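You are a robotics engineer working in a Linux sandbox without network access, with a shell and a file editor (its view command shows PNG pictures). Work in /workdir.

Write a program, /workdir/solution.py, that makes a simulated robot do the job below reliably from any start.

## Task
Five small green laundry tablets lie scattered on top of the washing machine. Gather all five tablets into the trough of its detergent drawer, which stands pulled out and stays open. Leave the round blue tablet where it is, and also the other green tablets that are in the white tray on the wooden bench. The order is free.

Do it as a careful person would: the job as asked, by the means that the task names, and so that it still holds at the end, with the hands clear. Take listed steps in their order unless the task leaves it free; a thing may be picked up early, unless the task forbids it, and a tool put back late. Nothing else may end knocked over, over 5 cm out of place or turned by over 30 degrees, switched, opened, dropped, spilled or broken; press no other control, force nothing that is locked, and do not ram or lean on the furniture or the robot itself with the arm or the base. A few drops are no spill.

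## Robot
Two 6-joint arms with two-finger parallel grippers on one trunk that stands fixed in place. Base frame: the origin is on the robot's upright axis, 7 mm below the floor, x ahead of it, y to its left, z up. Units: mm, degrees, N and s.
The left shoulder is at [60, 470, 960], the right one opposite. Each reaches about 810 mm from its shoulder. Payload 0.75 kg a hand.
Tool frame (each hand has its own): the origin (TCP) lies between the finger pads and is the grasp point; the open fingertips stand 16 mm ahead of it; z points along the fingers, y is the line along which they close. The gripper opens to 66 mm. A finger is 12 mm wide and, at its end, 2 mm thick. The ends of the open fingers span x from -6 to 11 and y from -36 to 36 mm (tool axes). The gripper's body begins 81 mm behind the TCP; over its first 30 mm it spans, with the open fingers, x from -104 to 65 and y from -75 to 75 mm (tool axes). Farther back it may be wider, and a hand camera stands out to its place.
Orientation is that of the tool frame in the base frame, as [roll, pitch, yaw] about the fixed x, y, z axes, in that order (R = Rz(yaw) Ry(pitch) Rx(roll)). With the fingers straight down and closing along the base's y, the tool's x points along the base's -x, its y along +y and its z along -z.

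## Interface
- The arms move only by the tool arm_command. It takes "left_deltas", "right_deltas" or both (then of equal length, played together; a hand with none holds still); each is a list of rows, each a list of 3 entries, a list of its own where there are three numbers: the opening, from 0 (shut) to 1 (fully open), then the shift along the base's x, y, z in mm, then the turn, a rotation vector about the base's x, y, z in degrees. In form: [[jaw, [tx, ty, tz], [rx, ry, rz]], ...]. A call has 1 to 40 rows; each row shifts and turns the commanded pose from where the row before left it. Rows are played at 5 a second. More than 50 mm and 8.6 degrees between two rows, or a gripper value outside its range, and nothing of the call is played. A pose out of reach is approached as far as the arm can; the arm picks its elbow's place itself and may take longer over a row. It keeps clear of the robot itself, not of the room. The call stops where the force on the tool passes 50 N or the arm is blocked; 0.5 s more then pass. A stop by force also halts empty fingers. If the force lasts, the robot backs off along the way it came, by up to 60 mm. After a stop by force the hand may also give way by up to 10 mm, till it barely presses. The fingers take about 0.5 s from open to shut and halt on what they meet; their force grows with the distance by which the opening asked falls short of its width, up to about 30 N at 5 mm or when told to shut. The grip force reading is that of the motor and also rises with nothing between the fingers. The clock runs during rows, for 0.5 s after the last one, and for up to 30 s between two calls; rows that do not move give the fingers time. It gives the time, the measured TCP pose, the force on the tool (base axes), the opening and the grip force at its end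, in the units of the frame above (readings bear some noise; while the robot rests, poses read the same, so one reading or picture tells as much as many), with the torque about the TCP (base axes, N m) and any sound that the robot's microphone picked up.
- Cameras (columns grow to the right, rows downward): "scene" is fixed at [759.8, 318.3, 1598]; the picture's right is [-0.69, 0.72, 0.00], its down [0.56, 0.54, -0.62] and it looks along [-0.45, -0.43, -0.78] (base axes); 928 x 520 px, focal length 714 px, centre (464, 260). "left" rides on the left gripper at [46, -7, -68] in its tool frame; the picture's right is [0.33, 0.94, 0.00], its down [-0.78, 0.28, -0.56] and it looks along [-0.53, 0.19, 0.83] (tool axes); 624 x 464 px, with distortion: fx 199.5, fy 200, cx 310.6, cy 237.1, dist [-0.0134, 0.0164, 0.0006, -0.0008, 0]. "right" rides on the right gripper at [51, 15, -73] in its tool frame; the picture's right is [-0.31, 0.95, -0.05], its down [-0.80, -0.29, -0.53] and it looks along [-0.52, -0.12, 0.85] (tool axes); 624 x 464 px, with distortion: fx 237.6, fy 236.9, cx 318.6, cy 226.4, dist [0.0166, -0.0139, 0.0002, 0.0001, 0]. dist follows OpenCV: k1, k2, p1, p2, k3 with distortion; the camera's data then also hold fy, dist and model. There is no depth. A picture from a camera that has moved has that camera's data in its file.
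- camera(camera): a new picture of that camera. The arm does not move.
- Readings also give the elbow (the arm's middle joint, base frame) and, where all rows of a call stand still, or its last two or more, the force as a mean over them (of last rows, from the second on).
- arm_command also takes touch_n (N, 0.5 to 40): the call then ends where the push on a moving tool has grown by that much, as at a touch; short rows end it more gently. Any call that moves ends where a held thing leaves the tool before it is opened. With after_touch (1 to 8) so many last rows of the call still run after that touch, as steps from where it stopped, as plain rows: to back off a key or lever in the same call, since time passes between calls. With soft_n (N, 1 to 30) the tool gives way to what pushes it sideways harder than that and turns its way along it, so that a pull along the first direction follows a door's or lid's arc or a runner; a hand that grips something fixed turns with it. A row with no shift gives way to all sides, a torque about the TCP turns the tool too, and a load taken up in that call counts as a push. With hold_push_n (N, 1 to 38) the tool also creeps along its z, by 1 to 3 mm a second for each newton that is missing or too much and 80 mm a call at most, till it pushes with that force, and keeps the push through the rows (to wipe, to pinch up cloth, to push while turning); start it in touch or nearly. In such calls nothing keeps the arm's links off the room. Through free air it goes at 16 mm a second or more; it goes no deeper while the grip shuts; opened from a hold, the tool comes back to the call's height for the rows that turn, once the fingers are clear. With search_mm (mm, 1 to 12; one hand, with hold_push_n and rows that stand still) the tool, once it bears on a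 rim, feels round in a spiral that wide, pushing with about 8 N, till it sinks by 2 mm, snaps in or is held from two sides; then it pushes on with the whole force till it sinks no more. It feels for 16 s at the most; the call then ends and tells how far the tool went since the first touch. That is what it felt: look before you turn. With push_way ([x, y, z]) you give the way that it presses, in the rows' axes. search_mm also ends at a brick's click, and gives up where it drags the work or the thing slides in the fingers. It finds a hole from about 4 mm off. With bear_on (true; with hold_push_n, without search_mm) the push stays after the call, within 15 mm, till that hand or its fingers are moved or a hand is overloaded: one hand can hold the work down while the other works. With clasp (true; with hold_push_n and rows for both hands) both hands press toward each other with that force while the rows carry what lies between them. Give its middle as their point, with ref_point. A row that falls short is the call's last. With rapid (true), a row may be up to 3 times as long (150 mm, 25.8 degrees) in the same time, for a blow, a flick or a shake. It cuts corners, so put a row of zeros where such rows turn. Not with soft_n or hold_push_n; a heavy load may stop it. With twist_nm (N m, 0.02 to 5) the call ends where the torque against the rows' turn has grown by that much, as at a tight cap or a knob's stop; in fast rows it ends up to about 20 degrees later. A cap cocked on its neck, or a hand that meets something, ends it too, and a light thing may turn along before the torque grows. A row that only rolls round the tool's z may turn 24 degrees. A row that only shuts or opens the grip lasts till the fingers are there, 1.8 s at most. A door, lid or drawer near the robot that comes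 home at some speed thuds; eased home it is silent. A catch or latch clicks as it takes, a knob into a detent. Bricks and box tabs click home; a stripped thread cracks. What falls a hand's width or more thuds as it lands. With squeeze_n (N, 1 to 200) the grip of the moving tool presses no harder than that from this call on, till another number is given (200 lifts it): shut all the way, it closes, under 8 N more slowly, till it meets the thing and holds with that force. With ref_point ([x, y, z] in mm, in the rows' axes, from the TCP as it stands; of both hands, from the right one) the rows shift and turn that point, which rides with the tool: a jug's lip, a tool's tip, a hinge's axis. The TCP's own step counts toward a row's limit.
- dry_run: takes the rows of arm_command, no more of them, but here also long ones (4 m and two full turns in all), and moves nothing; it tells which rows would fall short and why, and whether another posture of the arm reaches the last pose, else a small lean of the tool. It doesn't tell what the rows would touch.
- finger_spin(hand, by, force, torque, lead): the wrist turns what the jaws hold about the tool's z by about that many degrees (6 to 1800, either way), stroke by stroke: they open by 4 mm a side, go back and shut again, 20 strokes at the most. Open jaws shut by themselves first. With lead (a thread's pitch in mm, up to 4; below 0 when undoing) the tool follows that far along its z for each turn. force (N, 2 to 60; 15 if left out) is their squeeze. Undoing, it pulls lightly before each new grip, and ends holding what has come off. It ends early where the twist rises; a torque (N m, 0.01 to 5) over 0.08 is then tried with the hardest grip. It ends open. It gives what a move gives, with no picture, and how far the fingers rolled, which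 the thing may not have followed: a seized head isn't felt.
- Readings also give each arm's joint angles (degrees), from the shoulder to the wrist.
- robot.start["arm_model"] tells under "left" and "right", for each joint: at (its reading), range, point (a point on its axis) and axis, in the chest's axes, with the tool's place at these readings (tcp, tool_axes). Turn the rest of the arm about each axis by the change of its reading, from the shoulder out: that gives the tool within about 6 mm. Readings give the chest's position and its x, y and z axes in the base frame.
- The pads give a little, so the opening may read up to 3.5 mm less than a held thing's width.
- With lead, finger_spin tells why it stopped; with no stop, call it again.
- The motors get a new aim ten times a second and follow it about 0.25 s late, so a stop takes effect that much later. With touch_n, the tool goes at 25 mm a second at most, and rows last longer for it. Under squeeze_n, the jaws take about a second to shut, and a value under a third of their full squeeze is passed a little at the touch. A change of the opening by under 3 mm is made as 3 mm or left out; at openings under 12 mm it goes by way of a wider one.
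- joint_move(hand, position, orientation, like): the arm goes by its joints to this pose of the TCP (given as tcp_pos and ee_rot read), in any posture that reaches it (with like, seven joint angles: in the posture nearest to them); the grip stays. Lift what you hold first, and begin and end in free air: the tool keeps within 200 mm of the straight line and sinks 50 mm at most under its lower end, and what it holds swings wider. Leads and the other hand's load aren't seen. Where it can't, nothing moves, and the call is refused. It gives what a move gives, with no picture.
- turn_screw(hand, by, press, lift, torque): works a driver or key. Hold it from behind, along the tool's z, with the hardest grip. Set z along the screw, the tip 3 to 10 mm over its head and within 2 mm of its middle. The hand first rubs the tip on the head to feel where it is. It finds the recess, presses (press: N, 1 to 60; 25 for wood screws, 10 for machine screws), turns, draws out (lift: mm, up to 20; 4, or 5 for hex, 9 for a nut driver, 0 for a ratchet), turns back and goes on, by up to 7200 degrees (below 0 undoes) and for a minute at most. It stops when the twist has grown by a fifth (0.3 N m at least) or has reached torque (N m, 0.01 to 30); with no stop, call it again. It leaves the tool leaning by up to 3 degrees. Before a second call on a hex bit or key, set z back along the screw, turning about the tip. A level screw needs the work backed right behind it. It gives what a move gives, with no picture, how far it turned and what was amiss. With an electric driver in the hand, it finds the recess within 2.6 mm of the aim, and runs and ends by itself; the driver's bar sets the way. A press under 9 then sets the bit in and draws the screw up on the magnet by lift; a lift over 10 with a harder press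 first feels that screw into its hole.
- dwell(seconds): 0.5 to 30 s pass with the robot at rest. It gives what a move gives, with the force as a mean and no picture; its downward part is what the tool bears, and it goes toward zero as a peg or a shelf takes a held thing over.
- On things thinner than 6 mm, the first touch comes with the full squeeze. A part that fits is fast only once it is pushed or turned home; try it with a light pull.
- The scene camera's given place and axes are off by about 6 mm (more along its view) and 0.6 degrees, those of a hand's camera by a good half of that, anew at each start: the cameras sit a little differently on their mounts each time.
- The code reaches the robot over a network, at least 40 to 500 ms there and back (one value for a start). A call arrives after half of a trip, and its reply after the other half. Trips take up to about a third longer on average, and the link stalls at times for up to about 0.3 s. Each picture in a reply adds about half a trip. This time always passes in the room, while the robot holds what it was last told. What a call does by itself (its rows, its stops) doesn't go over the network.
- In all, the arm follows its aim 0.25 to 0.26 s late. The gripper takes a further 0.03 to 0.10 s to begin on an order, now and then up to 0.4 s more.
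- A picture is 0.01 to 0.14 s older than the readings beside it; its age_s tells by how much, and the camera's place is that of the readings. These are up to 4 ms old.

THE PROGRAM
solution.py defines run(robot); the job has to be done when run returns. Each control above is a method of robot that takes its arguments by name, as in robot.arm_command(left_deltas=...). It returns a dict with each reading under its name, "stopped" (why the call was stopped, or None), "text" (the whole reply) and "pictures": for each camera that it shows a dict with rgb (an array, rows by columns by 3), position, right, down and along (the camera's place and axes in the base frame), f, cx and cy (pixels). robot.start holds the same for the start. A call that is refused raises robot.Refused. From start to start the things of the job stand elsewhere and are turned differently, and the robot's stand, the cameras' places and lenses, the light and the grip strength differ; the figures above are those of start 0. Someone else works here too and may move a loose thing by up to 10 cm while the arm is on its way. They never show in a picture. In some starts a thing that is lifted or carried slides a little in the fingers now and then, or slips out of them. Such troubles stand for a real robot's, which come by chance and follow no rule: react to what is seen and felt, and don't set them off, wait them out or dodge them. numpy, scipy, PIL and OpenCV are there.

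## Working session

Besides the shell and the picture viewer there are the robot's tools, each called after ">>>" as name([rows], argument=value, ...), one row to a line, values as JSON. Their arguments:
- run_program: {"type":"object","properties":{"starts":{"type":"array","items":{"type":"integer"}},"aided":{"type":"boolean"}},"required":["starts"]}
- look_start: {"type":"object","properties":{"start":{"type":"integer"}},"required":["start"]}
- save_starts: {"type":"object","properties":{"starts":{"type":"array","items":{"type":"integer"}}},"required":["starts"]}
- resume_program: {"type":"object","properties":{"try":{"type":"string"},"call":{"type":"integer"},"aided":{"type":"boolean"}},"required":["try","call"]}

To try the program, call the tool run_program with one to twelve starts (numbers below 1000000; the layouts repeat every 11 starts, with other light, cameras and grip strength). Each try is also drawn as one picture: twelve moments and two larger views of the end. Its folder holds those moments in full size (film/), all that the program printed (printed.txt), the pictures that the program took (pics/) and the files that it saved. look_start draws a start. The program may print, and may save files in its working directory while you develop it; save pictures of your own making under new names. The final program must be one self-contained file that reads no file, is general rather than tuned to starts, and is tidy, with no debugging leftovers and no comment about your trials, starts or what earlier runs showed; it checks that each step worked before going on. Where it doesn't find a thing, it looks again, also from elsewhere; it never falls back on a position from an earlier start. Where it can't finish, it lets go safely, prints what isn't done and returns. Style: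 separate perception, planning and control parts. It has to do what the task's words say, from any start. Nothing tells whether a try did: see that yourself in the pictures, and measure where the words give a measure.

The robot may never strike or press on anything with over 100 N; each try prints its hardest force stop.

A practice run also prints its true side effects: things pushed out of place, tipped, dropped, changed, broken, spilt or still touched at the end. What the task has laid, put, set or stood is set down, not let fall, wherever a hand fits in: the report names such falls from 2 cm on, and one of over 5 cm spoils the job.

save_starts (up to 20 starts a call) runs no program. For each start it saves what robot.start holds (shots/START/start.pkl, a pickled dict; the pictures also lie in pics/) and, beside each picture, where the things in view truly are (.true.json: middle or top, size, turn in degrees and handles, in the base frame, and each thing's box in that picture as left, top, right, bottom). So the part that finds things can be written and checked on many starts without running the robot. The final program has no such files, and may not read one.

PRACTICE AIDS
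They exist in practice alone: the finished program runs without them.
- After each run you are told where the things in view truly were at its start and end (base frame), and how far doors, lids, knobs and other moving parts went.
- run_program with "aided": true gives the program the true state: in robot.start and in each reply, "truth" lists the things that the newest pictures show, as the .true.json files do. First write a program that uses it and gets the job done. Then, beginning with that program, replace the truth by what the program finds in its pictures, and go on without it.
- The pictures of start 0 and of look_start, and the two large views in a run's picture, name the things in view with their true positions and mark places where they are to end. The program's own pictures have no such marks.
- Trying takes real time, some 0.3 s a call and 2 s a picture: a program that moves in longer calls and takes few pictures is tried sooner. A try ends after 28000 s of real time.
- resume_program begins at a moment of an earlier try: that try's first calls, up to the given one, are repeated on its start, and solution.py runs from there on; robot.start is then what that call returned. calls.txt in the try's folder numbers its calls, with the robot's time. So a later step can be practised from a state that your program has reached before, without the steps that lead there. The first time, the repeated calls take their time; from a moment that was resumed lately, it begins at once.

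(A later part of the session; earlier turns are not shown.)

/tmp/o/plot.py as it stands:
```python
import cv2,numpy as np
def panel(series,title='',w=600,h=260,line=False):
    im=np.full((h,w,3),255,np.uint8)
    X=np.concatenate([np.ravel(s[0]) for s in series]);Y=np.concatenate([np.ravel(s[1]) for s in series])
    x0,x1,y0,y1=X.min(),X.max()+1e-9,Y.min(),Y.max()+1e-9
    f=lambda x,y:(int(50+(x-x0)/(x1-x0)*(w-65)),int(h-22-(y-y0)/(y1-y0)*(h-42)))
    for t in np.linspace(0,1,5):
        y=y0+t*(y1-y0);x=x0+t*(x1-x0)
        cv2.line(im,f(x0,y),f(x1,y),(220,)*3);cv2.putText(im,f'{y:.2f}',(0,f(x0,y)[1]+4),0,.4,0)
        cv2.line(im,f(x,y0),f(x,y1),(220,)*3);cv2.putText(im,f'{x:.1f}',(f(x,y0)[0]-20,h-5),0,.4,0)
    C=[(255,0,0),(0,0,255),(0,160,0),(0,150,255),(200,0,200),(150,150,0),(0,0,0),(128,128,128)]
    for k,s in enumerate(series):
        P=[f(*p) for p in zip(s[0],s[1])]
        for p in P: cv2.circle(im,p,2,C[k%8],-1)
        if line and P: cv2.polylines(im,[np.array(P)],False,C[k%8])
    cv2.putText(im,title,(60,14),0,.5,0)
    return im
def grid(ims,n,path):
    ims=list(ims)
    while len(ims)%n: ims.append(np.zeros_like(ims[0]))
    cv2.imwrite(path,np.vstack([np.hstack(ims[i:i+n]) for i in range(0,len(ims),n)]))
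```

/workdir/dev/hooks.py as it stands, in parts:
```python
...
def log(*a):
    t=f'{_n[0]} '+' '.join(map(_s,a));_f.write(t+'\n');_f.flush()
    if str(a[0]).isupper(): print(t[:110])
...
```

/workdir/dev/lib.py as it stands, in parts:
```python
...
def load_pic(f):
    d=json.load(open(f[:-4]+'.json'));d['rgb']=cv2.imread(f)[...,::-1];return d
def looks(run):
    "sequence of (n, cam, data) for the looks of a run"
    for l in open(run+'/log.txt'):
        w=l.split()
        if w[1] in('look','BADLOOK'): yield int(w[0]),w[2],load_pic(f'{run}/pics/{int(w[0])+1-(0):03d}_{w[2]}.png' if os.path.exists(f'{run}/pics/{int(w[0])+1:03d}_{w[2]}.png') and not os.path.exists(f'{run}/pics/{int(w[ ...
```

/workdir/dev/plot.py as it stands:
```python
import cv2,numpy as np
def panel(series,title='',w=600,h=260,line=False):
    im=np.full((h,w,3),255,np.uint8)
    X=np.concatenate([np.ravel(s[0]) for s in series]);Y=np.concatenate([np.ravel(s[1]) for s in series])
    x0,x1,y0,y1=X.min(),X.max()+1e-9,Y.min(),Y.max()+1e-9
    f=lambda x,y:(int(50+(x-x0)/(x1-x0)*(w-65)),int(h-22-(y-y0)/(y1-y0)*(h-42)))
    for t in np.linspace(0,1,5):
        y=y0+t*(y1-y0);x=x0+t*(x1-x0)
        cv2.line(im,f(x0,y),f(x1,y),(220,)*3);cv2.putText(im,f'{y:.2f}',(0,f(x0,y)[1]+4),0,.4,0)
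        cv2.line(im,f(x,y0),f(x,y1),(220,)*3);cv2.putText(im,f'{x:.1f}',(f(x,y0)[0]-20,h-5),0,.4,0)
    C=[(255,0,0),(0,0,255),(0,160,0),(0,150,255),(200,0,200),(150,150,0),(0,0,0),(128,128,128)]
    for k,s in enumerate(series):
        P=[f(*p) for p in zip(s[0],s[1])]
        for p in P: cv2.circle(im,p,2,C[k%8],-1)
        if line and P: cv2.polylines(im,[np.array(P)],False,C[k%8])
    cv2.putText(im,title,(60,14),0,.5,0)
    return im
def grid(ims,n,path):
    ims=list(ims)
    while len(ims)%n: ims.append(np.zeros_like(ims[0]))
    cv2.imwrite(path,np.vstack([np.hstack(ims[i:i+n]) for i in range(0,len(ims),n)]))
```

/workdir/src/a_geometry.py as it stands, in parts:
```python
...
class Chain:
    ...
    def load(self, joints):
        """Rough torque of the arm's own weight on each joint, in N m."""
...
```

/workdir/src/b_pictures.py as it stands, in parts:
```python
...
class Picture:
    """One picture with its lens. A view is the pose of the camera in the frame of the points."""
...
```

```bash
cd /workdir/dev; python - <<'E'
l=open('lib.py').read();l=l[:l.index('def looks')]+'''def looks(run):
    "sequence of (n, cam, data) for the looks of a run"
    F=sorted(glob.glob(run+'/pics/*.png'))[3:];st,rec=pickle.load(open(run+'/rec.pkl','rb'))
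    N=dict(zip([i+1 for i,r in enumerate(rec) if r[0]=='camera'],F))
    seen=set()
    for l in open(run+'/log.txt'):
        w=l.split()
        if w[1] in('look','BADLOOK') and w[0] not in seen: seen.add(w[0]);yield int(w[0]),w[2],load_pic(N[int(w[0])])
def rundir(a): return sorted(glob.glob('/workdir/runs/*'+a))[-1]
'''
open('lib.py','w').write(l)
E
cat > c1.py <<'E'
from lib import *
for n,c,d in looks(rundir('010_start5')):
    if n in(134,156):
        p=Picture(d)
        for name,(x,y) in dict(tab=(305,115),top=(150,100),top2=(250,180),floor=(330,350)).items():
            v=p.smooth[y-2:y+3,x-2:x+3].mean((0,1));print(n,name,v,(np.log(v[1:]+8)-np.log(v[0]+8)).round(3).tolist())
        m=~p.dark&(p.brightness<228);print(np.median((p.log[...,1:]-p.log[...,:1])[m],0).round(3).tolist())
E
python c1.py
```

```text
134 tab [162.3 196.4 178.7] [0.18299999833106995, 0.09200000017881393]
134 top [229.  236.5 225.4] [0.03099999949336052, -0.014999999664723873]
134 top2 [229.1 237.8 226. ] [0.035999998450279236, -0.013000000268220901]
134 floor [152.8 136.5 107.3] [-0.10700000077486038, -0.3330000042915344]
[-0.0010000000474974513, -0.11599999666213989]
156 tab [158.3 169.6 157.4] [0.06599999964237213, -0.004999999888241291]
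156 top [211.  217.  207.2] [0.027000000700354576, -0.017999999225139618]
156 top2 [211.9 217.3 207.6] [0.024000000208616257, -0.019999999552965164]
156 floor [153.6 147.1 106.6] [-0.04100000113248825, -0.3440000116825104]
[0.01899999938905239, -0.05000000074505806]
```

```bash
cd /workdir && wc -l src/*.py && cat src/a_geometry.py src/b_pictures.py
```

```text
  248 src/a_geometry.py
  404 src/b_pictures.py
  252 src/c_world.py
  157 src/d_planning.py
  115 src/e_control.py
  258 src/f_job.py
 1434 total
"""Gather the five laundry tablets from the washing machine's top into its detergent drawer.

Units are mm and degrees. The machine's frame has its origin on the front edge of the top, over the
middle of the drawer: x runs into the machine, y to the robot's left, z up.
"""
import itertools
from dataclasses import dataclass, replace

import cv2
import numpy as np
from scipy import ndimage
from scipy.spatial.transform import Rotation

# ======================================================================================
# Shapes and geometry
# ======================================================================================

HANDS = ("left", "right")
TABLET_COUNT = 5
TABLET = np.array([36.0, 28.0, 17.0])
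GREEN_LAYER = 8.0           # the upper part of a tablet is green, the rest white
TABLET_BEVEL = 3.4
BLUE_TABLET = np.array([40.0, 40.0, 18.0])

TOP_HEIGHT = 864.0          # the machine's nominal height; the true one is measured
TOP_DEPTH, TOP_LEFT, TOP_RIGHT = 580.0, 104.0, -492.0
FASCIA = 18.5               # the control panel and the drawer's front stand out this far
PANEL_HALF, PANEL_TOP, PANEL_FOOT = 104.0, -5.0, -110.0
TROUGH_HALF, TROUGH_FRONT, TROUGH_WALL = 81.7, 17.0, 3.3
RIM, FLOOR = -36.3, -99.0

JAW_SPAN = 66.0
TIP = 16.0                  # the fingertips stand this far ahead of the TCP
UP = np.array([0.0, 0.0, 1.0])


def turn(vector):
    """Rotation matrix of a rotation vector."""
    return cv2.Rodrigues(np.radians(np.asarray(vector, float)))[0]


def turn_vector(matrix):
    return Rotation.from_matrix(matrix[:3, :3]).as_rotvec(degrees=True)


def frame(position=(0, 0, 0), rotation=np.eye(3)):
    pose = np.eye(4)
    pose[:3, :3], pose[:3, 3] = rotation, position
    return pose


def upright(x, y, z, yaw):
    return frame((x, y, z), turn(UP * yaw))


def nudge(six):
    """Frame of a small shift and turn."""
    return frame(six[:3], turn(six[3:]))


def shifted(pose, offset):
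    return frame(pose[:3, 3] + offset, pose[:3, :3])


def inverse(pose):
    return frame(-pose[:3, :3].T @ pose[:3, 3], pose[:3, :3].T)


def apply(pose, points):
    return np.asarray(points) @ pose[:3, :3].T + pose[:3, 3]


def difference(to, start):
    """Shift and rotation vector that lead from one pose to another."""
    return to[:3, 3] - start[:3, 3], turn_vector(to[:3, :3] @ start[:3, :3].T)


def between(start, end, share):
    shift, vector = difference(end, start)
    return frame(start[:3, 3] + share * shift, turn(share * vector) @ start[:3, :3])


def length(vector):
    return np.linalg.norm(vector, axis=-1)


def unit(vector):
    return vector / np.maximum(length(vector), 1e-9)[..., None]


def heading(vector):
    return float(np.degrees(np.arctan2(vector[1], vector[0])))


def wrap(angle, period=360.0):
    return (angle + period / 2) % period - period / 2


def lattice(*axes):
    return np.array(list(itertools.product(*axes)), float)


def tool_axes(azimuth, tilt=0.0, roll=0.0):
    """Fingers that point down, swung forward toward an azimuth by tilt and sideways by roll."""
    return turn(UP * azimuth) @ turn((roll, 0, 0)) @ turn((0, -tilt, 0)) @ np.diag([-1.0, 1.0, -1.0])


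def machine_boxes(opening):
    """The solid parts of the machine and its drawer, as lower and upper corners."""
    front, outer, foot = TROUGH_FRONT - opening, TROUGH_HALF + TROUGH_WALL, FLOOR - 5
    return np.array([
        [(0, TOP_RIGHT, -850), (TOP_DEPTH, TOP_LEFT, 0)],
        [(-FASCIA, TOP_RIGHT, PANEL_FOOT), (0, -PANEL_HALF - 2, PANEL_TOP)],
        [(-FASCIA - opening, -PANEL_HALF, PANEL_FOOT), (-1 - opening, PANEL_HALF, PANEL_TOP)],
        [(front - TROUGH_WALL, -outer, foot), (front, outer, RIM)],
        [(front, -outer, foot), (0, -TROUGH_HALF, RIM)],
        [(front, TROUGH_HALF, foot), (0, outer, RIM)],
        [(front, -outer, foot), (0, outer, FLOOR)]], float)


def in_sight(eye, points, opening):
    """Which points the machine and its drawer don't hide from an eye."""
    boxes = machine_boxes(opening)
    boxes[:3] += [[0.5, 2, 2], [-2, -2, -4]]
    rays = unit(eye - points)[:, None, None] + 1e-9
    reach = (boxes[None] - points[:, None, None]) / rays
    enter, leave = reach.min(axis=2).max(axis=2), reach.max(axis=2).min(axis=2)
    return ~((leave > np.maximum(enter, 5.0)) & (enter < length(eye - points)[:, None])).any(axis=1)


FACES = [turn(vector) for vector in ((0, 0, 0), (180, 0, 0), (90, 0, 0), (0, 90, 0))]


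@dataclass(eq=False)
class Thing:
    """A green tablet on one of its FACES, or the blue one. foot is the middle of its underside."""
    foot: np.ndarray
    face: int = 0
    blue: bool = False
    blur: float = 0.0       # how far off its place may be

    @property
    def size(self):
        return BLUE_TABLET if self.blue else np.abs(FACES[self.face] @ TABLET)

    @property
    def body(self):
        return self.foot @ frame(UP * self.size[2] / 2, FACES[self.face])

    @property
    def centre(self):
        return self.body[:3, 3]

    @property
    def in_drawer(self):
        return self.foot[2, 3] < RIM

    def gap(self, points):
        """Distance of points from the thing; below zero inside it."""
        local = apply(inverse(self.foot), points)
        if self.blue:
            return depth_or_gap(np.stack([length(local[..., :2]), local[..., 2]], axis=-1) - self.size[1:] * (0.5, 1))
        local[..., :2] = np.abs(local[..., :2])
        return depth_or_gap(local - self.size * (0.5, 0.5, 1))


def depth_or_gap(excess):
    """Signed distance from a box, given how far a point lies beyond it along each axis."""
    return length(np.maximum(excess, 0)) + np.minimum(excess.max(axis=-1), 0)


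class Chain:
    """Kinematics of one arm."""

    JOINTS = [0, 1, 3, 4, 5, 6]

    def __init__(self, start, hand):
        self.hand, model = hand, start["arm_model"][hand]
        chest = frame(start["chest position"], np.array(start["chest axes"]).T)
        self.zero = np.array(model["at"])[self.JOINTS]
        self.limits = np.array(model["range"])[self.JOINTS]
        self.points = apply(chest, model["point"])[self.JOINTS]
        self.axes = unit(np.array(model["axis"])[self.JOINTS]) @ chest[:3, :3].T
        axes = Rotation.from_matrix(np.array(model["tool_axes"]).T).as_matrix()
        self.tool = chest @ frame(model["tcp"], axes)
        self.shoulder, elbow, wrist = self.points[[1, 2, 4]]
        self.span = length(elbow - self.shoulder) + length(wrist - elbow)
        self.wrist_in_tool = apply(inverse(self.tool), wrist)

    def links(self, joints):
        """The tool's pose, and a point and the axis of each joint."""
        pose, points, axes = np.eye(4), [], []
        for point, axis, angle in zip(self.points, self.axes, joints - self.zero):
            points.append(apply(pose, point))
            axes.append(pose[:3, :3] @ axis)
            rotation = turn(axis * angle)
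            pose = pose @ frame(point - rotation @ point, rotation)
        return pose @ self.tool, np.array(points), np.array(axes)

    def pose(self, joints):
        return self.links(joints)[0]

    def twist(self, pose):
        """How far the hand is turned about the upright, from looking straight away from the shoulder."""
        return wrap(heading(pose[:3, 1]) - 90 - heading(pose[:3, 3] - self.shoulder))

    def seed(self, goal):
        """Joint angles with the elbow up and the fingers down that face a goal."""
        joints = np.array([0.0, 25.0, 65.0, 0.0, 75.0, 0.0])
        joints[0] = wrap(heading(goal[:3, 3] - self.shoulder) - heading(self.pose(joints)[:3, 3] - self.shoulder))
        joints[5] = self.twist(goal)
        joints[[0, 5]] *= np.sign(self.links(joints)[2][[0, 5], 2])
        return joints

    def solve(self, goal):
        """Joint angles that give a pose, or come closest to it."""
        joints = self.seed(goal)
        for _ in range(40):
            pose, points, axes = self.links(joints)
            error = np.concatenate(difference(goal, pose))
            if np.abs(error).max() < 0.005:
                break
            jacobian = np.hstack([np.radians(np.cross(axes, pose[:3, 3] - points)), axes]).T
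            step = np.linalg.solve(jacobian.T @ jacobian + 1e-3 * np.eye(6), jacobian.T @ error)
            joints += step * min(1.0, 15.0 / np.abs(step).max())
        return joints

    def slack(self, pose):
        """How much farther the wrist could go from the shoulder."""
        return self.span - length(apply(pose, self.wrist_in_tool) - self.shoulder)

    def within_reach(self, pose, slack=6.0):
        """The pose, drawn toward the shoulder as far as it takes to keep the elbow bent."""
        inward = unit((self.shoulder - apply(pose, self.wrist_in_tool)) * (1, 1, 0))
        return shifted(pose, inward * max(0.0, slack - self.slack(pose)))

    def load(self, joints):
        """Rough torque of the arm's own weight on each joint, in N m."""
        pose, points, axes = self.links(joints)
        lumps = [(1, (points[1] + points[2]) / 2, 8.0), (2, (points[2] + points[4]) / 2, 7.5),
                 (5, apply(pose, (-15, 0, -125)), 8.0)]
        torque = np.zeros(6)
        for last, place, weight in lumps:
            arms = np.cross((place - points[:last + 1]) / 1000, -weight * UP)
            torque[:last + 1] += np.sum(arms * axes[:last + 1], axis=1)
        return torque


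# ======================================================================================
# Perception: what single pictures show
# ======================================================================================

class Picture:
    """One picture with its lens. A view is the pose of the camera in the frame of the points."""

    def __init__(self, data):
        self.rgb = np.asarray(data["rgb"], np.float32)
        self.size = np.array(self.rgb.shape[1::-1])
        axes = Rotation.from_matrix(np.array([data["right"], data["down"], data["along"]]).T)
        self.stated = frame(data["position"], axes.as_matrix())
        self.focal = np.array([data["f"], data.get("fy", data["f"])])
        self.centre = np.array([data["cx"], data["cy"]]) - 0.5
        self.dist = np.array(data.get("dist", np.zeros(5)), float)
        self.smooth = cv2.GaussianBlur(self.rgb, (0, 0), 0.7)
        self.log = np.log(self.smooth + 8)
        self.grey = self.log.mean(axis=2)
        self.brightness = self.smooth.max(axis=2)
        self.dark = self.brightness < 0.36 * np.percentile(self.brightness, 85)
        self.shaded = cv2.dilate(self.dark.astype(np.float32), np.ones((5, 5)))

    def project(self, view, points):
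        """Pixels of points; NaN for those behind the camera or far outside its field."""
        local = apply(inverse(view), points)
        depth = np.where(local[..., 2] > 0.4 * length(local), local[..., 2], np.nan)
        x, y = local[..., 0] / depth, local[..., 1] / depth
        k1, k2, p1, p2, k3 = self.dist
        r2 = x * x + y * y
        gain = 1 + r2 * (k1 + r2 * (k2 + r2 * k3))
        bent = [x * gain + 2 * p1 * x * y + p2 * (r2 + 2 * x * x),
                y * gain + 2 * p2 * x * y + p1 * (r2 + 2 * y * y)]
        return np.stack(bent, axis=-1) * self.focal + self.centre

    def on_plane(self, view, pixels, height):
        """Where the rays of pixels meet a level plane; NaN where they miss it."""
        flat = (np.asarray(pixels, float).reshape(-1, 1, 2) - self.centre) / self.focal
        flat = cv2.undistortPoints(flat, np.eye(3), self.dist)[:, 0]
        rays = np.column_stack([flat, np.ones(len(flat))]) @ view[:3, :3].T
        reach = (height - view[2, 3]) / np.where(rays[:, 2] < -0.02, rays[:, 2], np.nan)
        return view[:3, 3] + rays * np.where(reach > 0, reach, np.nan)[:, None]

    def holds(self, pixels, border=2):
        return np.all((pixels >= border) & (pixels <= self.size - 1 - border), axis=-1)

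    @staticmethod
    def sample(image, pixels):
        """Values of an image at pixels of any shape; zero outside it."""
        flat = np.nan_to_num(pixels, nan=-99.0).reshape(-1, 2)
        grid = np.zeros((-(-max(len(flat), 1) // 1024) * 1024, 2), np.float32)
        grid[:len(flat)] = flat
        values = cv2.remap(image.astype(np.float32, copy=False), grid.reshape(-1, 1024, 2), None, cv2.INTER_LINEAR)
        return values.reshape(len(grid), -1)[:len(flat)].reshape(pixels.shape[:-1] + image.shape[2:])

    def profiles(self, image, pixels, normals, offsets, breadth):
        """Values along the normals, each a mean over a strip of that half breadth."""
        tangents = normals[:, ::-1] * (1, -1)
        grid = (pixels[:, None, None] + offsets[None, :, None, None] * normals[:, None, None]
                + np.arange(-breadth, breadth + 1)[None, None, :, None] * tangents[:, None, None])
        return self.sample(image, grid).mean(axis=2)

    def edge_maps(self, blur, ways=24):
        """For each direction, how near each pixel is to a straight edge that brightens that way (0 to 1)."""
        dx, dy = cv2.Sobel(self.grey, -1, 1, 0) / 8, cv2.Sobel(self.grey, -1, 0, 1) / 8
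        y, x = np.mgrid[-9:10, -9:10]
        maps = []
        for angle in np.arange(ways) * 2 * np.pi / ways:
            c, s = np.cos(angle), np.sin(angle)
            kernel = np.exp(-(x * c + y * s) ** 2 / 0.6 - (y * c - x * s) ** 2 / 40).astype(np.float32)
            across = cv2.filter2D(dx * c + dy * s, -1, kernel / kernel.sum())
            along = np.abs(cv2.filter2D(dy * c - dx * s, -1, kernel / kernel.sum()))
            strength = np.maximum(across - 2.5 * along - 0.002, 0).astype(np.float32)
            strength = cv2.dilate(strength / (strength + 0.015), np.ones((blur | 1, blur | 1), np.uint8))
            maps.append(cv2.GaussianBlur(strength, (0, 0), blur / 2))
        return np.array(maps)

    def edge_support(self, maps, pixels, tangents):
        """Values of edge_maps at pixels for edges that run along the tangents; NaN outside."""
        inside = self.holds(pixels) & np.isfinite(tangents).all(axis=-1)
        column, row = np.moveaxis(np.where(inside[..., None], pixels + 0.5, 0).astype(int), -1, 0)
        angle = np.nan_to_num(np.arctan2(-tangents[..., 0], tangents[..., 1]))
        way = np.round(angle * len(maps) / (2 * np.pi)).astype(int) % len(maps)
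        return np.where(inside, maps[way, row, column], np.nan)


@dataclass
class Edges:
    """Points on the machine's edges; those that slide are given with the drawer shut."""
    points: np.ndarray
    ways: np.ndarray
    slides: np.ndarray
    lines: np.ndarray

    def __getitem__(self, keep):
        return Edges(self.points[keep], self.ways[keep], self.slides[keep], self.lines[keep])

    def at(self, opening):
        return self.points - np.outer(self.slides, (opening, 0, 0))


def machine_edges(spacing):
    """Each edge runs so that, seen from above, its brighter upper face lies on its left."""
    outer, wall = TROUGH_HALF + TROUGH_WALL, TROUGH_FRONT - TROUGH_WALL
< truncated lines 360-398 >
...- 4, reach + 4.1, 0.5)
    slope = np.gradient(picture.profiles(picture.grey, pixels, normals, offsets, 4), 0.5, axis=1)
    sharp = slope - 0.8 * ndimage.median_filter(slope, size=(1, 21), mode="nearest")
    strength = np.maximum(np.minimum(sharp, slope), -0.1 * sharp)
    before, here, after = strength[:, :-2], strength[:, 1:-1], strength[:, 2:]
    places = pixels[:, None] + offsets[1:-1, None] * normals[:, None]
    peak = ((here > before) & (here >= after) & (here > 0.008) & picture.holds(places, 6)
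            & (picture.sample(hidden, places) < 0.1))
    exact = offsets[1:-1] + 0.25 * (after - before) / np.maximum(2 * here - before - after, 1e-9) * peak
    nearby = np.maximum(ndimage.maximum_filter1d(here, 15, axis=1), 1e-9)
    weights = np.where(peak, here / (here + 0.02) * np.minimum(1, 2 * here / nearby) ** 2, 0)
    best = np.argsort(-weights, axis=1)[:, :5]
    return EdgeMatches(edges, pixels, normals, np.take_along_axis(exact, best, 1), np.take_along_axis(weights, best, 1))


FINE_EDGES = machine_edges(4.0)


class Colours:
    """Tablet green and tablet blue in a picture, judged against the machine's white."""

    def __init__(self, picture, view):
        tint = picture.log[..., 1:] - picture.log[..., :1]
        pixels = picture.project(view, lattice(range(10, 330, 5), np.arange(TOP_RIGHT + 40, TOP_LEFT - 10, 5), [0]))
        pixels = pixels[picture.sample(~picture.dark, pixels) > 0.99]

        def white_among(chosen, otherwise):
            on_top = pixels[picture.sample(chosen, pixels) > 0.99]
            enough = len(on_top) > 60 + 0.2 * len(pixels)
            return np.median(picture.sample(tint, on_top), axis=0) if enough else otherwise

        # Glare washes the colour cast out, so the brightest parts get a white of their own.
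        moderate = ~picture.dark & (picture.brightness < 228)
        white = white_among(moderate, np.median(tint[moderate], axis=0) if moderate.any() else np.zeros(2))
        glare = np.interp(picture.brightness, (212, 240), (0, 1))[..., None]
        white = white + glare * (white_among(picture.brightness > 228, 0.7 * white) - white)
        self.greenness, blueness = np.moveaxis(tint - white.astype(np.float32), -1, 0)
        green, blue = (cv2.GaussianBlur(image, (0, 0), 0.8) for image in (self.greenness, blueness))
        mint = ((green > 0.08) & (blue > 0.1 * green - 0.02) & (blue < 1.08 * green)
                & ~picture.dark & (picture.smooth[..., 0] < 232))
        self.green = cv2.morphologyEx(mint.astype(np.uint8), cv2.MORPH_OPEN, np.ones((3, 3), np.uint8))
        self.blue = (blue > 0.55) & (blue > green + 0.25) & (picture.smooth[..., 2] > 35)


def tablet_hull():
    """Points on the rounded corners of a tablet's green layer, from the tablet's centre."""
    ball = unit(np.array([p for p in itertools.product(range(4), repeat=3) if sum(p) == 3], float))
    half = np.array([TABLET[0], TABLET[1], GREEN_LAYER]) / 2
    corners = [(half - TABLET_BEVEL + TABLET_BEVEL * ball) * signs for signs in itertools.product((-1, 1), repeat=3)]
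    return np.vstack(corners) + UP * (TABLET[2] - GREEN_LAYER) / 2


TABLET_HULL = tablet_hull()
BLUE_HULL = np.array([turn(UP * angle) @ (BLUE_TABLET * (0.5, 0, side)) for angle in range(0, 360, 15)
                      for side in (-0.45, 0.45)])


@dataclass
class Outline:
    """Points of a tablet (in its own frame) and the pixels of its green border that they match."""
    points: np.ndarray
    pixels: np.ndarray
    normals: np.ndarray
    share: float

    def misfit(self, picture, view, pose):
        pixels = picture.project(view, apply(pose, self.points))
        return np.nan_to_num(np.sum((pixels - self.pixels) * self.normals, axis=1), nan=50.0)


def match_outline(picture, colours, view, pose, reach_mm, count=56):
    """Find the border of the green near the outline that a tablet at this pose would have."""
    corners = picture.project(view, apply(pose, TABLET_HULL))
    if not np.isfinite(corners).all():
        return None
    ring = cv2.convexHull(corners.astype(np.float32), returnPoints=False)[:, 0]
    ring = np.append(ring, ring[0])
    sides = np.diff(corners[ring], axis=0)
    run = np.append(0, np.cumsum(length(sides)))
    stops = (np.arange(count) + 0.5) * run[-1] / count
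    points = np.column_stack([np.interp(stops, run, column) for column in TABLET_HULL[ring].T])
    pixels = picture.project(view, apply(pose, points))
    normals = unit(sides)[np.searchsorted(run, stops) - 1, ::-1] * (1, -1)
    normals *= np.sign(np.sum(normals * (pixels - pixels.mean(axis=0)), axis=1))[:, None]

    inner = np.vstack([pixels + (pixels.mean(axis=0) - pixels) * share for share in (0.25, 0.5, 0.75)])
    inner = inner[picture.sample(colours.green, inner) > 0.99]
    if len(inner) < 12:
        return None
    level = np.median(picture.sample(colours.greenness, inner)) / 2
    reach = max(2.5, reach_mm * run[-1] / 125)
    offsets = np.linspace(-reach, reach, 2 * int(2 * reach) + 1)
    excess = picture.profiles(colours.greenness, pixels, normals, offsets, 1) - level
    cost = np.where((excess[:, :-1] > 0) & (excess[:, 1:] <= 0), np.abs(offsets[:-1]), np.inf)
    rows, step = np.arange(count), cost.argmin(axis=1)
    share = excess[rows, step] / np.maximum(excess[rows, step] - excess[rows, step + 1], 1e-6)
    found = pixels + normals * (offsets[step] + np.clip(share, 0, 1) * (offsets[1] - offsets[0]))[:, None]
    keep = (np.isfinite(cost[rows, step]) & picture.holds(found, 4)
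            & (picture.sample(picture.dark, found + 3 * normals) < 0.3)
            & (picture.sample(colours.green, found - 2.5 * normals) > 0.5))
    return Outline(points[keep], found[keep], normals[keep], keep.mean()) if keep.sum() >= 10 else None


def finger_edges():
    """Points on the outline of the open fingers as the hand's camera sees it, and the way it runs."""
    points, ways = [], []
    for side in (-1, 1):
        near, far = np.array([(8.5, side * JAW_SPAN / 2, TIP), (-2.1, side * JAW_SPAN / 2, TIP)])
        back, pad = np.array([(0.198, side * 0.451, -1), (-0.353, side * 0.096, -1)])
        ridge = near + (-0.7, side * 1.8, 0)
        for start, end in ((ridge + 22 * back, ridge + 3 * back), (0.8 * near + 0.2 * far, 0.2 * near + 0.8 * far),
                           (far + 4 * pad, far + 45 * pad)):
            points.append(np.linspace(start, end, 8))
            ways += [side * unit(end - start)] * 8
    return np.vstack(points), np.array(ways)


def match_fingers(picture, mount):
    """Find the outline of the open fingers; mount is the camera's stated pose on the tool."""
    points, ways = finger_edges()
    pixels = picture.project(mount, points)
    normals = unit(picture.project(mount, points + ways) - pixels)[:, ::-1] * (-1, 1)
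    grey = picture.smooth.mean(axis=2)
    light = cv2.GaussianBlur((~picture.dark).astype(np.float32), (0, 0), 1.5)
    shifts = np.mgrid[-10:10.1:1, -10:10.1:1, -15:15.1:1.5].reshape(3, -1).T @ mount[:3, :3].T
    trials = picture.project(mount, points + shifts[:, None])
    contrast = picture.sample(light, trials + 2.5 * normals) - picture.sample(light, trials - 2.5 * normals)
    pixels = trials[contrast.sum(axis=1).argmax()]
    offsets = np.arange(-5, 5.01, 0.25)
    rise = np.maximum(np.gradient(picture.profiles(grey, pixels, normals, offsets, 1), axis=1), 1e-6) ** 2
    pixels = pixels + normals * (rise @ offsets / rise.sum(axis=1))[:, None]
    keep = ((picture.sample(grey, pixels + 4 * normals) > 1.8 * picture.sample(grey, pixels - 3 * normals))
            & picture.holds(pixels, 6))
    return Outline(points[keep], pixels[keep], normals[keep], keep.mean()) if keep.mean() > 0.6 else None


def silhouette(picture, view, thing):
    """Mask of the coloured part of a thing, and the pixel of the mask's top left corner."""
    shapes = [BLUE_HULL if thing.blue else TABLET_HULL]
    if not thing.blue and apply(inverse(thing.body), view[:3, 3])[2] < 0:
        shapes.append(TABLET_HULL * (1, 1, -1))
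    rings = [picture.project(view, apply(thing.body, shape)) for shape in shapes]
    if not np.all(np.abs(np.vstack(rings) - picture.centre) < picture.size):
        return None
    corner = np.floor(rings[0].min(axis=0)).astype(int)
    mask = np.zeros(np.ceil(rings[0].max(axis=0) - corner + 1).astype(int)[::-1], np.uint8)
    for ring, value in zip(rings, (1, 0)):
        inner = ring - 0.7 * unit(ring - ring.mean(axis=0))
        cv2.fillConvexPoly(mask, cv2.convexHull(np.int32(16 * (inner - corner))), value, shift=4)
    return mask.astype(np.float32), corner


def window(image, corner, shape):
    """A part of an image, filled up with zeros beyond its border."""
    return cv2.warpAffine(image, np.float32([[1, 0, -corner[0]], [0, 1, -corner[1]]]), tuple(map(int, shape[::-1])))


def slide_onto(picture, view, evidence, thing):
    """Shift a thing to where its silhouette covers the most evidence; give that sum and the thing."""
    shape = silhouette(picture, view, thing)
    if shape is None:
        return -np.inf, thing
    mask, corner = shape
    play = np.array(mask.shape) // 2 + 1
    sums = cv2.matchTemplate(window(evidence, corner - play[::-1], mask.shape + 2 * play), mask, cv2.TM_CCORR)
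    _, best, _, place = cv2.minMaxLoc(cv2.GaussianBlur(sums, (3, 3), 0))
    pixel = picture.project(view, thing.centre) + place - play[::-1]
    shift = picture.on_plane(view, pixel, thing.centre[2])[0] - thing.centre
    return (best, replace(thing, foot=shifted(thing.foot, shift))) if np.isfinite(shift).all() else (-np.inf, thing)


def supports(picture, view, pixels, opening):
    """For the top and the trough's floor, which pixels might show a thing that lies there."""
    top, low = (picture.on_plane(view, pixels, level + TABLET[2]) for level in (0.0, FLOOR))
    on_top = np.all((top[:, :2] > (-FASCIA - 10, TOP_RIGHT - 10)) & (top[:, :2] < (TOP_DEPTH, TOP_LEFT + 10)), axis=1)
    inside = (low[:, 0] > TROUGH_FRONT - opening) & (low[:, 0] < 80) & (np.abs(low[:, 1]) < TROUGH_HALF)
    inside[inside] = in_sight(view[:3, 3], low[inside], opening)
    return {0.0: on_top, FLOOR: inside}


def is_borne(thing, opening):
    """Whether a thing has the top or the trough's floor under its middle."""
    x, y, _ = thing.centre
    if thing.in_drawer:
        return x > TROUGH_FRONT - opening and abs(y) < TROUGH_HALF
    return x > (-FASCIA if y < -PANEL_HALF else 0) - 2 and TOP_RIGHT - 2 < y < TOP_LEFT + 2


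def find_things(picture, view, colour, opening, blue):
    """Explain a colour mask by things that lie on the top or in the trough, the plainest first."""
    pixels = np.argwhere(colour)[:, ::-1]
    if not len(pixels):
        return []
    unexplained = np.zeros(colour.shape, np.uint8)
    unexplained[tuple(pixels[np.any(list(supports(picture, view, pixels, opening).values()), axis=0)].T[::-1])] = 1
    evidence = np.where(colour, 1, picture.shaded - 1).astype(np.float32)
    stances = [(0, 0)] if blue else [(face, yaw) for face in range(4) for yaw in range(0, 180 if face < 2 else 360, 12)]
    things = []
    for _ in range(30):
        _, thickness, _, seed = cv2.minMaxLoc(cv2.distanceTransform(unexplained, cv2.DIST_L2, 3))
        if thickness < 1.5:
            break
        trials = []
        for level, possible in supports(picture, view, [seed], opening).items():
            place = picture.on_plane(view, seed, level + TABLET[2] - GREEN_LAYER / 2)[0]
            close_up = length(place - view[:3, 3]) < 1.2 * picture.focal[0]
            trials += [Thing(upright(*place[:2], level, yaw), face, blue) for face, yaw in stances
                       if possible[0] and (close_up or not face)]
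        for count in (6, 1):
            scored = [slide_onto(picture, view, evidence, trial) for trial in trials]
            scored = [(score, trial) for score, trial in scored if is_borne(trial, opening)]
            scored.sort(key=lambda pair: -pair[0] * (0.8 if pair[1].face else 1))
            trials = [trial for _, trial in scored[:count]]
        cv2.circle(unexplained, seed, int(2 * thickness + 3), 0, -1)
        shape = silhouette(picture, view, trials[0]) if trials else None
        if shape is None:
            continue
        mask, corner = shape
        covered = window(evidence, corner, mask.shape)[mask > 0]
        hits, misses = np.sum(covered > 0), np.sum(covered < 0)
        if hits > max(20, 0.35 * len(covered), 2.5 * misses):
            ray = view[:3, 3] - trials[0].centre
            grain = ray @ ray / ray[2] / picture.focal[0]
            things.append(replace(trials[0], blur=2.5 * grain + 25 * max(0, 0.9 - hits / len(covered))))
            taken = cv2.dilate(window(mask, -corner, colour.shape), np.ones((5, 5))) > 0
            unexplained[taken], evidence[taken] = 0, -0.2
    return things


def search_machine(picture, count=4, cell=5.0):
    """The likeliest stands (x, y, yaw, opening) of the machine, by where its edges would lie."""
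    maps = picture.edge_maps(5) - 0.25
    busy = cv2.blur(np.maximum(maps.max(axis=0) + 0.25, picture.dark), (5, 5))
    edges = machine_edges(20.0)
    edges = edges[~edges.slides | (edges.points[:, 0] < 110)]
    layers = np.round(np.column_stack([edges.ways[:, :2], edges.points[:, 2] / 18])) * (1, 1, 18)
    plain = np.mgrid[30:330:60, TOP_RIGHT + 60:TOP_LEFT - 20:60].reshape(2, -1).T
    openings = np.arange(round(90 / cell), round(210 / cell))
    low, shape = np.array([-150.0, -650.0]), (round(950 / cell), round(1300 / cell))
    margin = np.array([-30.0, TOP_RIGHT - 8])
    grid = np.moveaxis(np.indices(np.add(shape, round(630 / cell))), 0, -1) * cell + low + margin

    def total(image, points):
        starts = np.round((points[:, :2] - margin) / cell).astype(int)
        return sum(image[i:i + shape[0], j:j + shape[1]] for i, j in starts)

    stands = []
    for yaw in np.arange(-70, 71, 2.0):
        view = inverse(upright(0, 0, TOP_HEIGHT, yaw)) @ picture.stated
        pixels = {z: picture.project(view, np.dstack([grid, np.full(grid.shape[:2], z)])) for z in set(layers[:, 2])}
        body = total(picture.sample(0.2 - busy, pixels[0]), plain)
        drawer = np.zeros(shape)
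        for dx, dy, z in np.unique(layers + 0.0, axis=0):
            tangents = (dx + dy) * np.gradient(pixels[z], axis=int(dy != 0))
            support = np.nan_to_num(picture.edge_support(maps, pixels[z], tangents))
            group = edges[np.all(layers == (dx, dy, z), axis=1)]
            body += total(support, group.points[~group.slides])
            drawer += 1.5 * total(support, group.points[group.slides])
        scores = np.array([body[openings[-1]:] + drawer[openings[-1] - k:-k] for k in openings])
        k, i, j = np.unravel_index(scores.argmax(), scores.shape)
        x, y, _ = turn(UP * yaw) @ (*(low + cell * np.array([i + openings[-1], j])), 0)
        stands.append((scores.max(), (x, y, yaw, cell * openings[k])))
    return sorted(stands, reverse=True)[:count]
```

```bash
cd /workdir && cat src/c_world.py
```

```text
# ======================================================================================
# Perception: one estimate of the machine, the cameras and the tablets from all pictures
# ======================================================================================

def jacobian_of(function, x):
    here = function(x)
    return here, np.column_stack([(function(x + 0.01 * axis) - here) / 0.01 for axis in np.eye(len(x))])


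def robust_fit(residuals, start, spread, rounds):
    """Gauss-Newton steps that discount outliers; the unknowns are zero, give or take their spread.

    Gives the unknowns and their covariance.
    """
    x, prior = np.array(start, float), np.diag(1 / np.square(spread))
    for _ in range(rounds):
        here, jacobian = jacobian_of(residuals, x)
        weighted = jacobian.T / (1 + here ** 2 / 4)
        covariance = np.linalg.inv(weighted @ jacobian + prior)
        x -= covariance @ (weighted @ here + prior @ x)
    return x, covariance


def measure_mount(picture, tool):
    """The pose of a hand's camera against the open fingers that it sees, or None."""
    stated = inverse(tool) @ picture.stated
    outline = match_fingers(picture, stated)
    if outline is None:
        return None
    error, _ = robust_fit(lambda x: outline.misfit(picture, stated @ nudge(x), np.eye(4)),
                          np.zeros(6), (2.5, 2.5, 4, 0.25, 0.25, 0.25), 8)
    return stated @ nudge(error)


class Alignment:
    """Fits one picture to the machine's edges and the tablets' outlines.

    The unknowns z are the view's error and the opening's, scaled to a spread of 1 by their prior.
    """

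    def __init__(self, picture, view, opening, covariance, hidden):
        self.picture, self.hidden = picture, hidden
        self.colours = Colours(picture, view)
        self.prior, self.root = (view, opening), np.linalg.cholesky(covariance)
        self.z, self.covariance = np.zeros(7), np.eye(7)
        self.things = []
        turn_spread = np.sqrt(np.linalg.eigvalsh(covariance[3:6, 3:6])[-1])
        self.doubt = np.radians(turn_spread) * picture.focal[0] + 0.2 * np.sqrt(np.trace(covariance[:3, :3]))

    def state(self, z=None):
        error = self.root @ (self.z if z is None else z)
        return self.prior[0] @ nudge(error[:6]), self.prior[1] + error[6]

    def run(self, search):
        if search and self.doubt > 3:
            self.search_view()
        for sigma in (8, 6, 4, 3, 2):
            if sigma < 2 + self.doubt:
                self.refine(sigma)
        self.search_opening()
        self.refine(1.5)
        self.find_things()
        for sigma in (1.5, 1.2, 1.0):
            self.refine(sigma)
        return self.agreement() > 0.4 and length(self.z) < 9

    def find_things(self):
        view, opening = self.state()
        self.things = [thing for mask, blue in ((self.colours.green, False), (self.colours.blue, True))
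                       for thing in find_things(self.picture, view, mask, opening, blue)]

    def search_view(self):
        """Try views from all over the prior and keep the one whose edges fall on the picture's."""
        view, opening = self.prior
        maps = np.where(self.hidden > 0, 0, self.picture.edge_maps(7) - 0.25)
        edges = machine_edges(12.0)
        points = edges.at(opening)
        keep = in_sight(view[:3, 3], points, opening) & ~(edges.slides & (points[:, 0] > -12))
        points, ways = points[keep], edges.ways[keep]
        weights = np.minimum(2.0, 350 / length(points - view[:3, 3]))

        def merit(z):
            trial, _ = self.state(z)
            pixels = self.picture.project(trial, points)
            support = self.picture.edge_support(maps, pixels, self.picture.project(trial, points + ways) - pixels)
            return np.nansum(weights * support) - 0.25 * z @ z

        random, best = np.random.default_rng(0), np.zeros((1, 7))
        for spread, count, kept in ((1.6, 2500, 20), (0.5, 1000, 5), (0.2, 300, 1)):
            trials = np.vstack([best, best[np.arange(count) % len(best)] + spread * random.normal(size=(count, 7))])
            trials[:, 6] = 0
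            best = trials[np.argsort([-merit(z) for z in trials])[:kept]]
        self.z = best[0]

    def search_opening(self):
        """The drawer's front has several parallel edges: choose the opening that fits most of them."""
        steps = np.arange(-3.0, 3.01, min(3.0, 1.0 / self.root[6, 6]))
        trials = [np.append(self.z[:6], step) for step in steps]
        self.z = max(trials, key=lambda z: np.sum(self.closeness(z) - 0.3) - 0.5 * z[6] ** 2)

    def closeness(self, z=None):
        matches = match_edges(self.picture, *self.state(z), 4, self.hidden)
        return np.max(np.sqrt(matches.weights) * np.exp(-matches.offsets ** 2 / 4), axis=1, initial=0)

    def agreement(self):
        closeness = self.closeness()
        return closeness.sum() / (len(closeness) + 5)

    def refine(self, sigma):
        """Match edges and outlines within about sigma pixels, and move the model onto them."""
        picture, (view, opening) = self.picture, self.state()
        matches = match_edges(picture, view, opening, int(2.5 * sigma) + 1, self.hidden)
        weights = matches.weights * np.exp(-matches.offsets ** 2 / (2 * sigma ** 2))
        total = weights.sum(axis=1)
        targets = np.sum(weights * matches.offsets, axis=1) / (total + 1e-9)
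        outlines = [(thing, match_outline(picture, self.colours, view, thing.body, 2 * sigma))
                    for thing in self.things if not (thing.blue or thing.face)]
        outlines = [(thing, outline) for thing, outline in outlines if outline and outline.share > 0.4]

        def moved(x):
            return [(replace(thing, foot=thing.foot @ upright(dx, dy, 0, yaw)), outline)
                    for (thing, outline), (dx, dy, yaw) in zip(outlines, x[7:].reshape(-1, 3))]

        def residuals(x):
            trial, slide = self.state(x[:7])
            across = np.sum((picture.project(trial, matches.edges.at(slide)) - matches.pixels) * matches.normals, axis=1)
            parts = [0.4 * np.sqrt(total / (total + 0.15)) * np.nan_to_num(across - targets)]
            parts += [0.6 * outline.misfit(picture, trial, thing.body) for thing, outline in moved(x)]
            return np.concatenate(parts) / sigma

        x, covariance = robust_fit(residuals, np.append(self.z, np.zeros(3 * len(outlines))),
                                   [1] * 7 + [15] * (3 * len(outlines)), 2)
        self.z, self.covariance = x[:7], covariance[:7, :7]
        fitted = {thing: new for (thing, _), (new, _) in zip(outlines, moved(x))}
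        self.things = [fitted.get(thing) or self.follow(thing, view) for thing in self.things]

    def follow(self, thing, old_view):
        """Keep a thing at its place in the picture when the view has changed."""
        place = self.picture.on_plane(self.state()[0], self.picture.project(old_view, thing.centre), thing.centre[2])
        return replace(thing, foot=shifted(thing.foot, np.nan_to_num(place[0] - thing.centre)))


class World:
    """A Kalman filter for the machine's stand and the errors of cameras and joints, and a list of things."""

    STAND, OPENING, SCENE = slice(0, 4), 4, slice(5, 11)
    ARM = {"left": slice(11, 35), "right": slice(35, 59)}
    # Of one arm: joint offsets, their yield under load, a shift and turn of its base, and of its hand.
    ARM_SPREAD = np.array([0.6, 0.4, 0.4, 2.0, 1.5, 1.5] + [0.04] * 6 + [4] * 3 + [0.6] * 3 + [1.5] * 3 + [0.4] * 3)
    PICTURE_SPREAD = np.array([0.8, 0.8, 0.8, 0.2, 0.2, 0.2, 0.8])

    def __init__(self, stand, mounts):
        x, y, yaw, opening = stand
        self.x = np.append([x, y, TOP_HEIGHT, yaw, opening], np.zeros(54))
        spread = np.concatenate([[15, 15, 9, 1.5, 12], [6, 6, 10, 0.5, 0.5, 0.5], self.ARM_SPREAD, self.ARM_SPREAD])
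        self.covariance = np.diag(spread ** 2)
        self.mounts = mounts
        self.things = []

    @property
    def machine(self):
        return upright(*self.x[self.STAND])

    @property
    def opening(self):
        return self.x[self.OPENING]

    def tablets(self, in_drawer):
        return [thing for thing in self.things if not thing.blue and thing.in_drawer == in_drawer]

    def hand_pose(self, chain, joints, x=None):
        """Where the hand truly is, in the machine's frame, at these joint readings."""
        x = self.x if x is None else x
        errors = x[self.ARM[chain.hand]]
        pose = chain.pose(joints + errors[:6] + errors[6:12] * chain.load(joints))
        pose = frame(pose[:3, 3] + errors[12:15], turn(errors[15:18]) @ pose[:3, :3])
        return inverse(upright(*x[self.STAND])) @ pose @ nudge(errors[18:])

    def reading_for(self, chain, goal):
        """The pose that the arm has to read for the hand to be at a goal in the machine's frame."""
        reading = self.machine @ goal
        for _ in range(3):
            joints = chain.solve(chain.within_reach(reading))
            reading = chain.pose(joints) @ inverse(self.hand_pose(chain, joints)) @ goal
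        return reading

    def see_scene(self, picture):
        def view_at(x):
            return inverse(upright(*x[self.STAND])) @ picture.stated @ nudge(x[self.SCENE])
        hidden = cv2.erode(picture.dark.astype(np.float32), np.ones((7, 7)))
        return self.absorb(picture, view_at, hidden, search=False)

    def see_from_hand(self, picture, chain, joints):
        def view_at(x):
            return self.hand_pose(chain, joints, x) @ self.mounts[chain.hand]
        hidden = cv2.dilate(picture.shaded, np.ones((5, 5)))
        doubt = np.zeros(len(self.x))
        doubt[self.ARM[chain.hand]], doubt[self.OPENING] = self.ARM_SPREAD, 15
        return (self.absorb(picture, view_at, hidden, search=True)
                or self.absorb(picture, view_at, hidden, search=True, doubt=doubt))

    def absorb(self, picture, view_at, hidden, search, doubt=0.0):
        """Learn from a picture. Gives how well it fits the model, or 0 if it doesn't."""
        view = view_at(self.x)

        def measured(x):
            return np.concatenate([*difference(inverse(view) @ view_at(x), np.eye(4)), [x[self.OPENING]]])

        _, jacobian = jacobian_of(measured, self.x)
        covariance = self.covariance + np.eye(len(self.x)) * doubt ** 2
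        fit = Alignment(picture, view, self.opening,
                        jacobian @ covariance @ jacobian.T + np.diag(self.PICTURE_SPREAD ** 2), hidden)
        good = fit.run(search)
        self.fit = fit  # DEV
        if not good:
            return 0.0
        gain = covariance @ jacobian.T @ np.linalg.inv(fit.root).T
        self.x = self.x + gain @ fit.z
        self.covariance = covariance - gain @ (np.eye(7) - fit.covariance) @ gain.T
        self.remember(fit)
        return fit.agreement()

    def remember(self, fit):
        """Merge what a picture shows into the list, and forget what it shows to be gone."""
        view, opening = fit.state()
        fresh, kept = list(fit.things), []
        pairs = sorted(itertools.product(self.things, fresh), key=lambda pair: length(pair[0].centre - pair[1].centre))
        unmatched = list(self.things)
        for old, new in pairs:
            same = old.blue == new.blue and length(old.centre - new.centre) < 14 + old.blur + new.blur
            if same and old in unmatched and new in fresh:
                unmatched.remove(old)
                fresh.remove(new)
                kept.append(new if new.blur < old.blur + 3 else old)
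        for old in unmatched:
            points = apply(old.body, lattice((-10, 0, 10), (-8, 0, 8), (TABLET[2] / 2,)))
            pixels = fit.picture.project(view, points)
            plain = (fit.picture.holds(pixels, 6) & (fit.picture.sample(fit.picture.shaded, pixels) < 0.1)
                     & in_sight(view[:3, 3], points, opening))
            coloured = fit.picture.sample(fit.colours.blue if old.blue else fit.colours.green, pixels) > 0.5
            steep = unit(view[:3, 3] - old.centre)[2] > 0.35
            displaced = any(length(old.centre - other.centre) < 22 for other in kept + fresh)
            if not displaced and not (steep and np.mean(plain & ~coloured) > 0.6):
                kept.append(old)

        def hides_one_below(new):
            """A tablet in the trough that peeps over the top's edge looks like one on that edge."""
            ray = unit(new.centre - view[:3, 3])
            return not new.in_drawer and new.centre[0] < 25 and any(
                old.in_drawer and length(np.cross(old.centre - new.centre, ray)) < 25 for old in kept)

        self.things = kept + [new for new in fresh if new.blur < 25 and not hides_one_below(new)]
```

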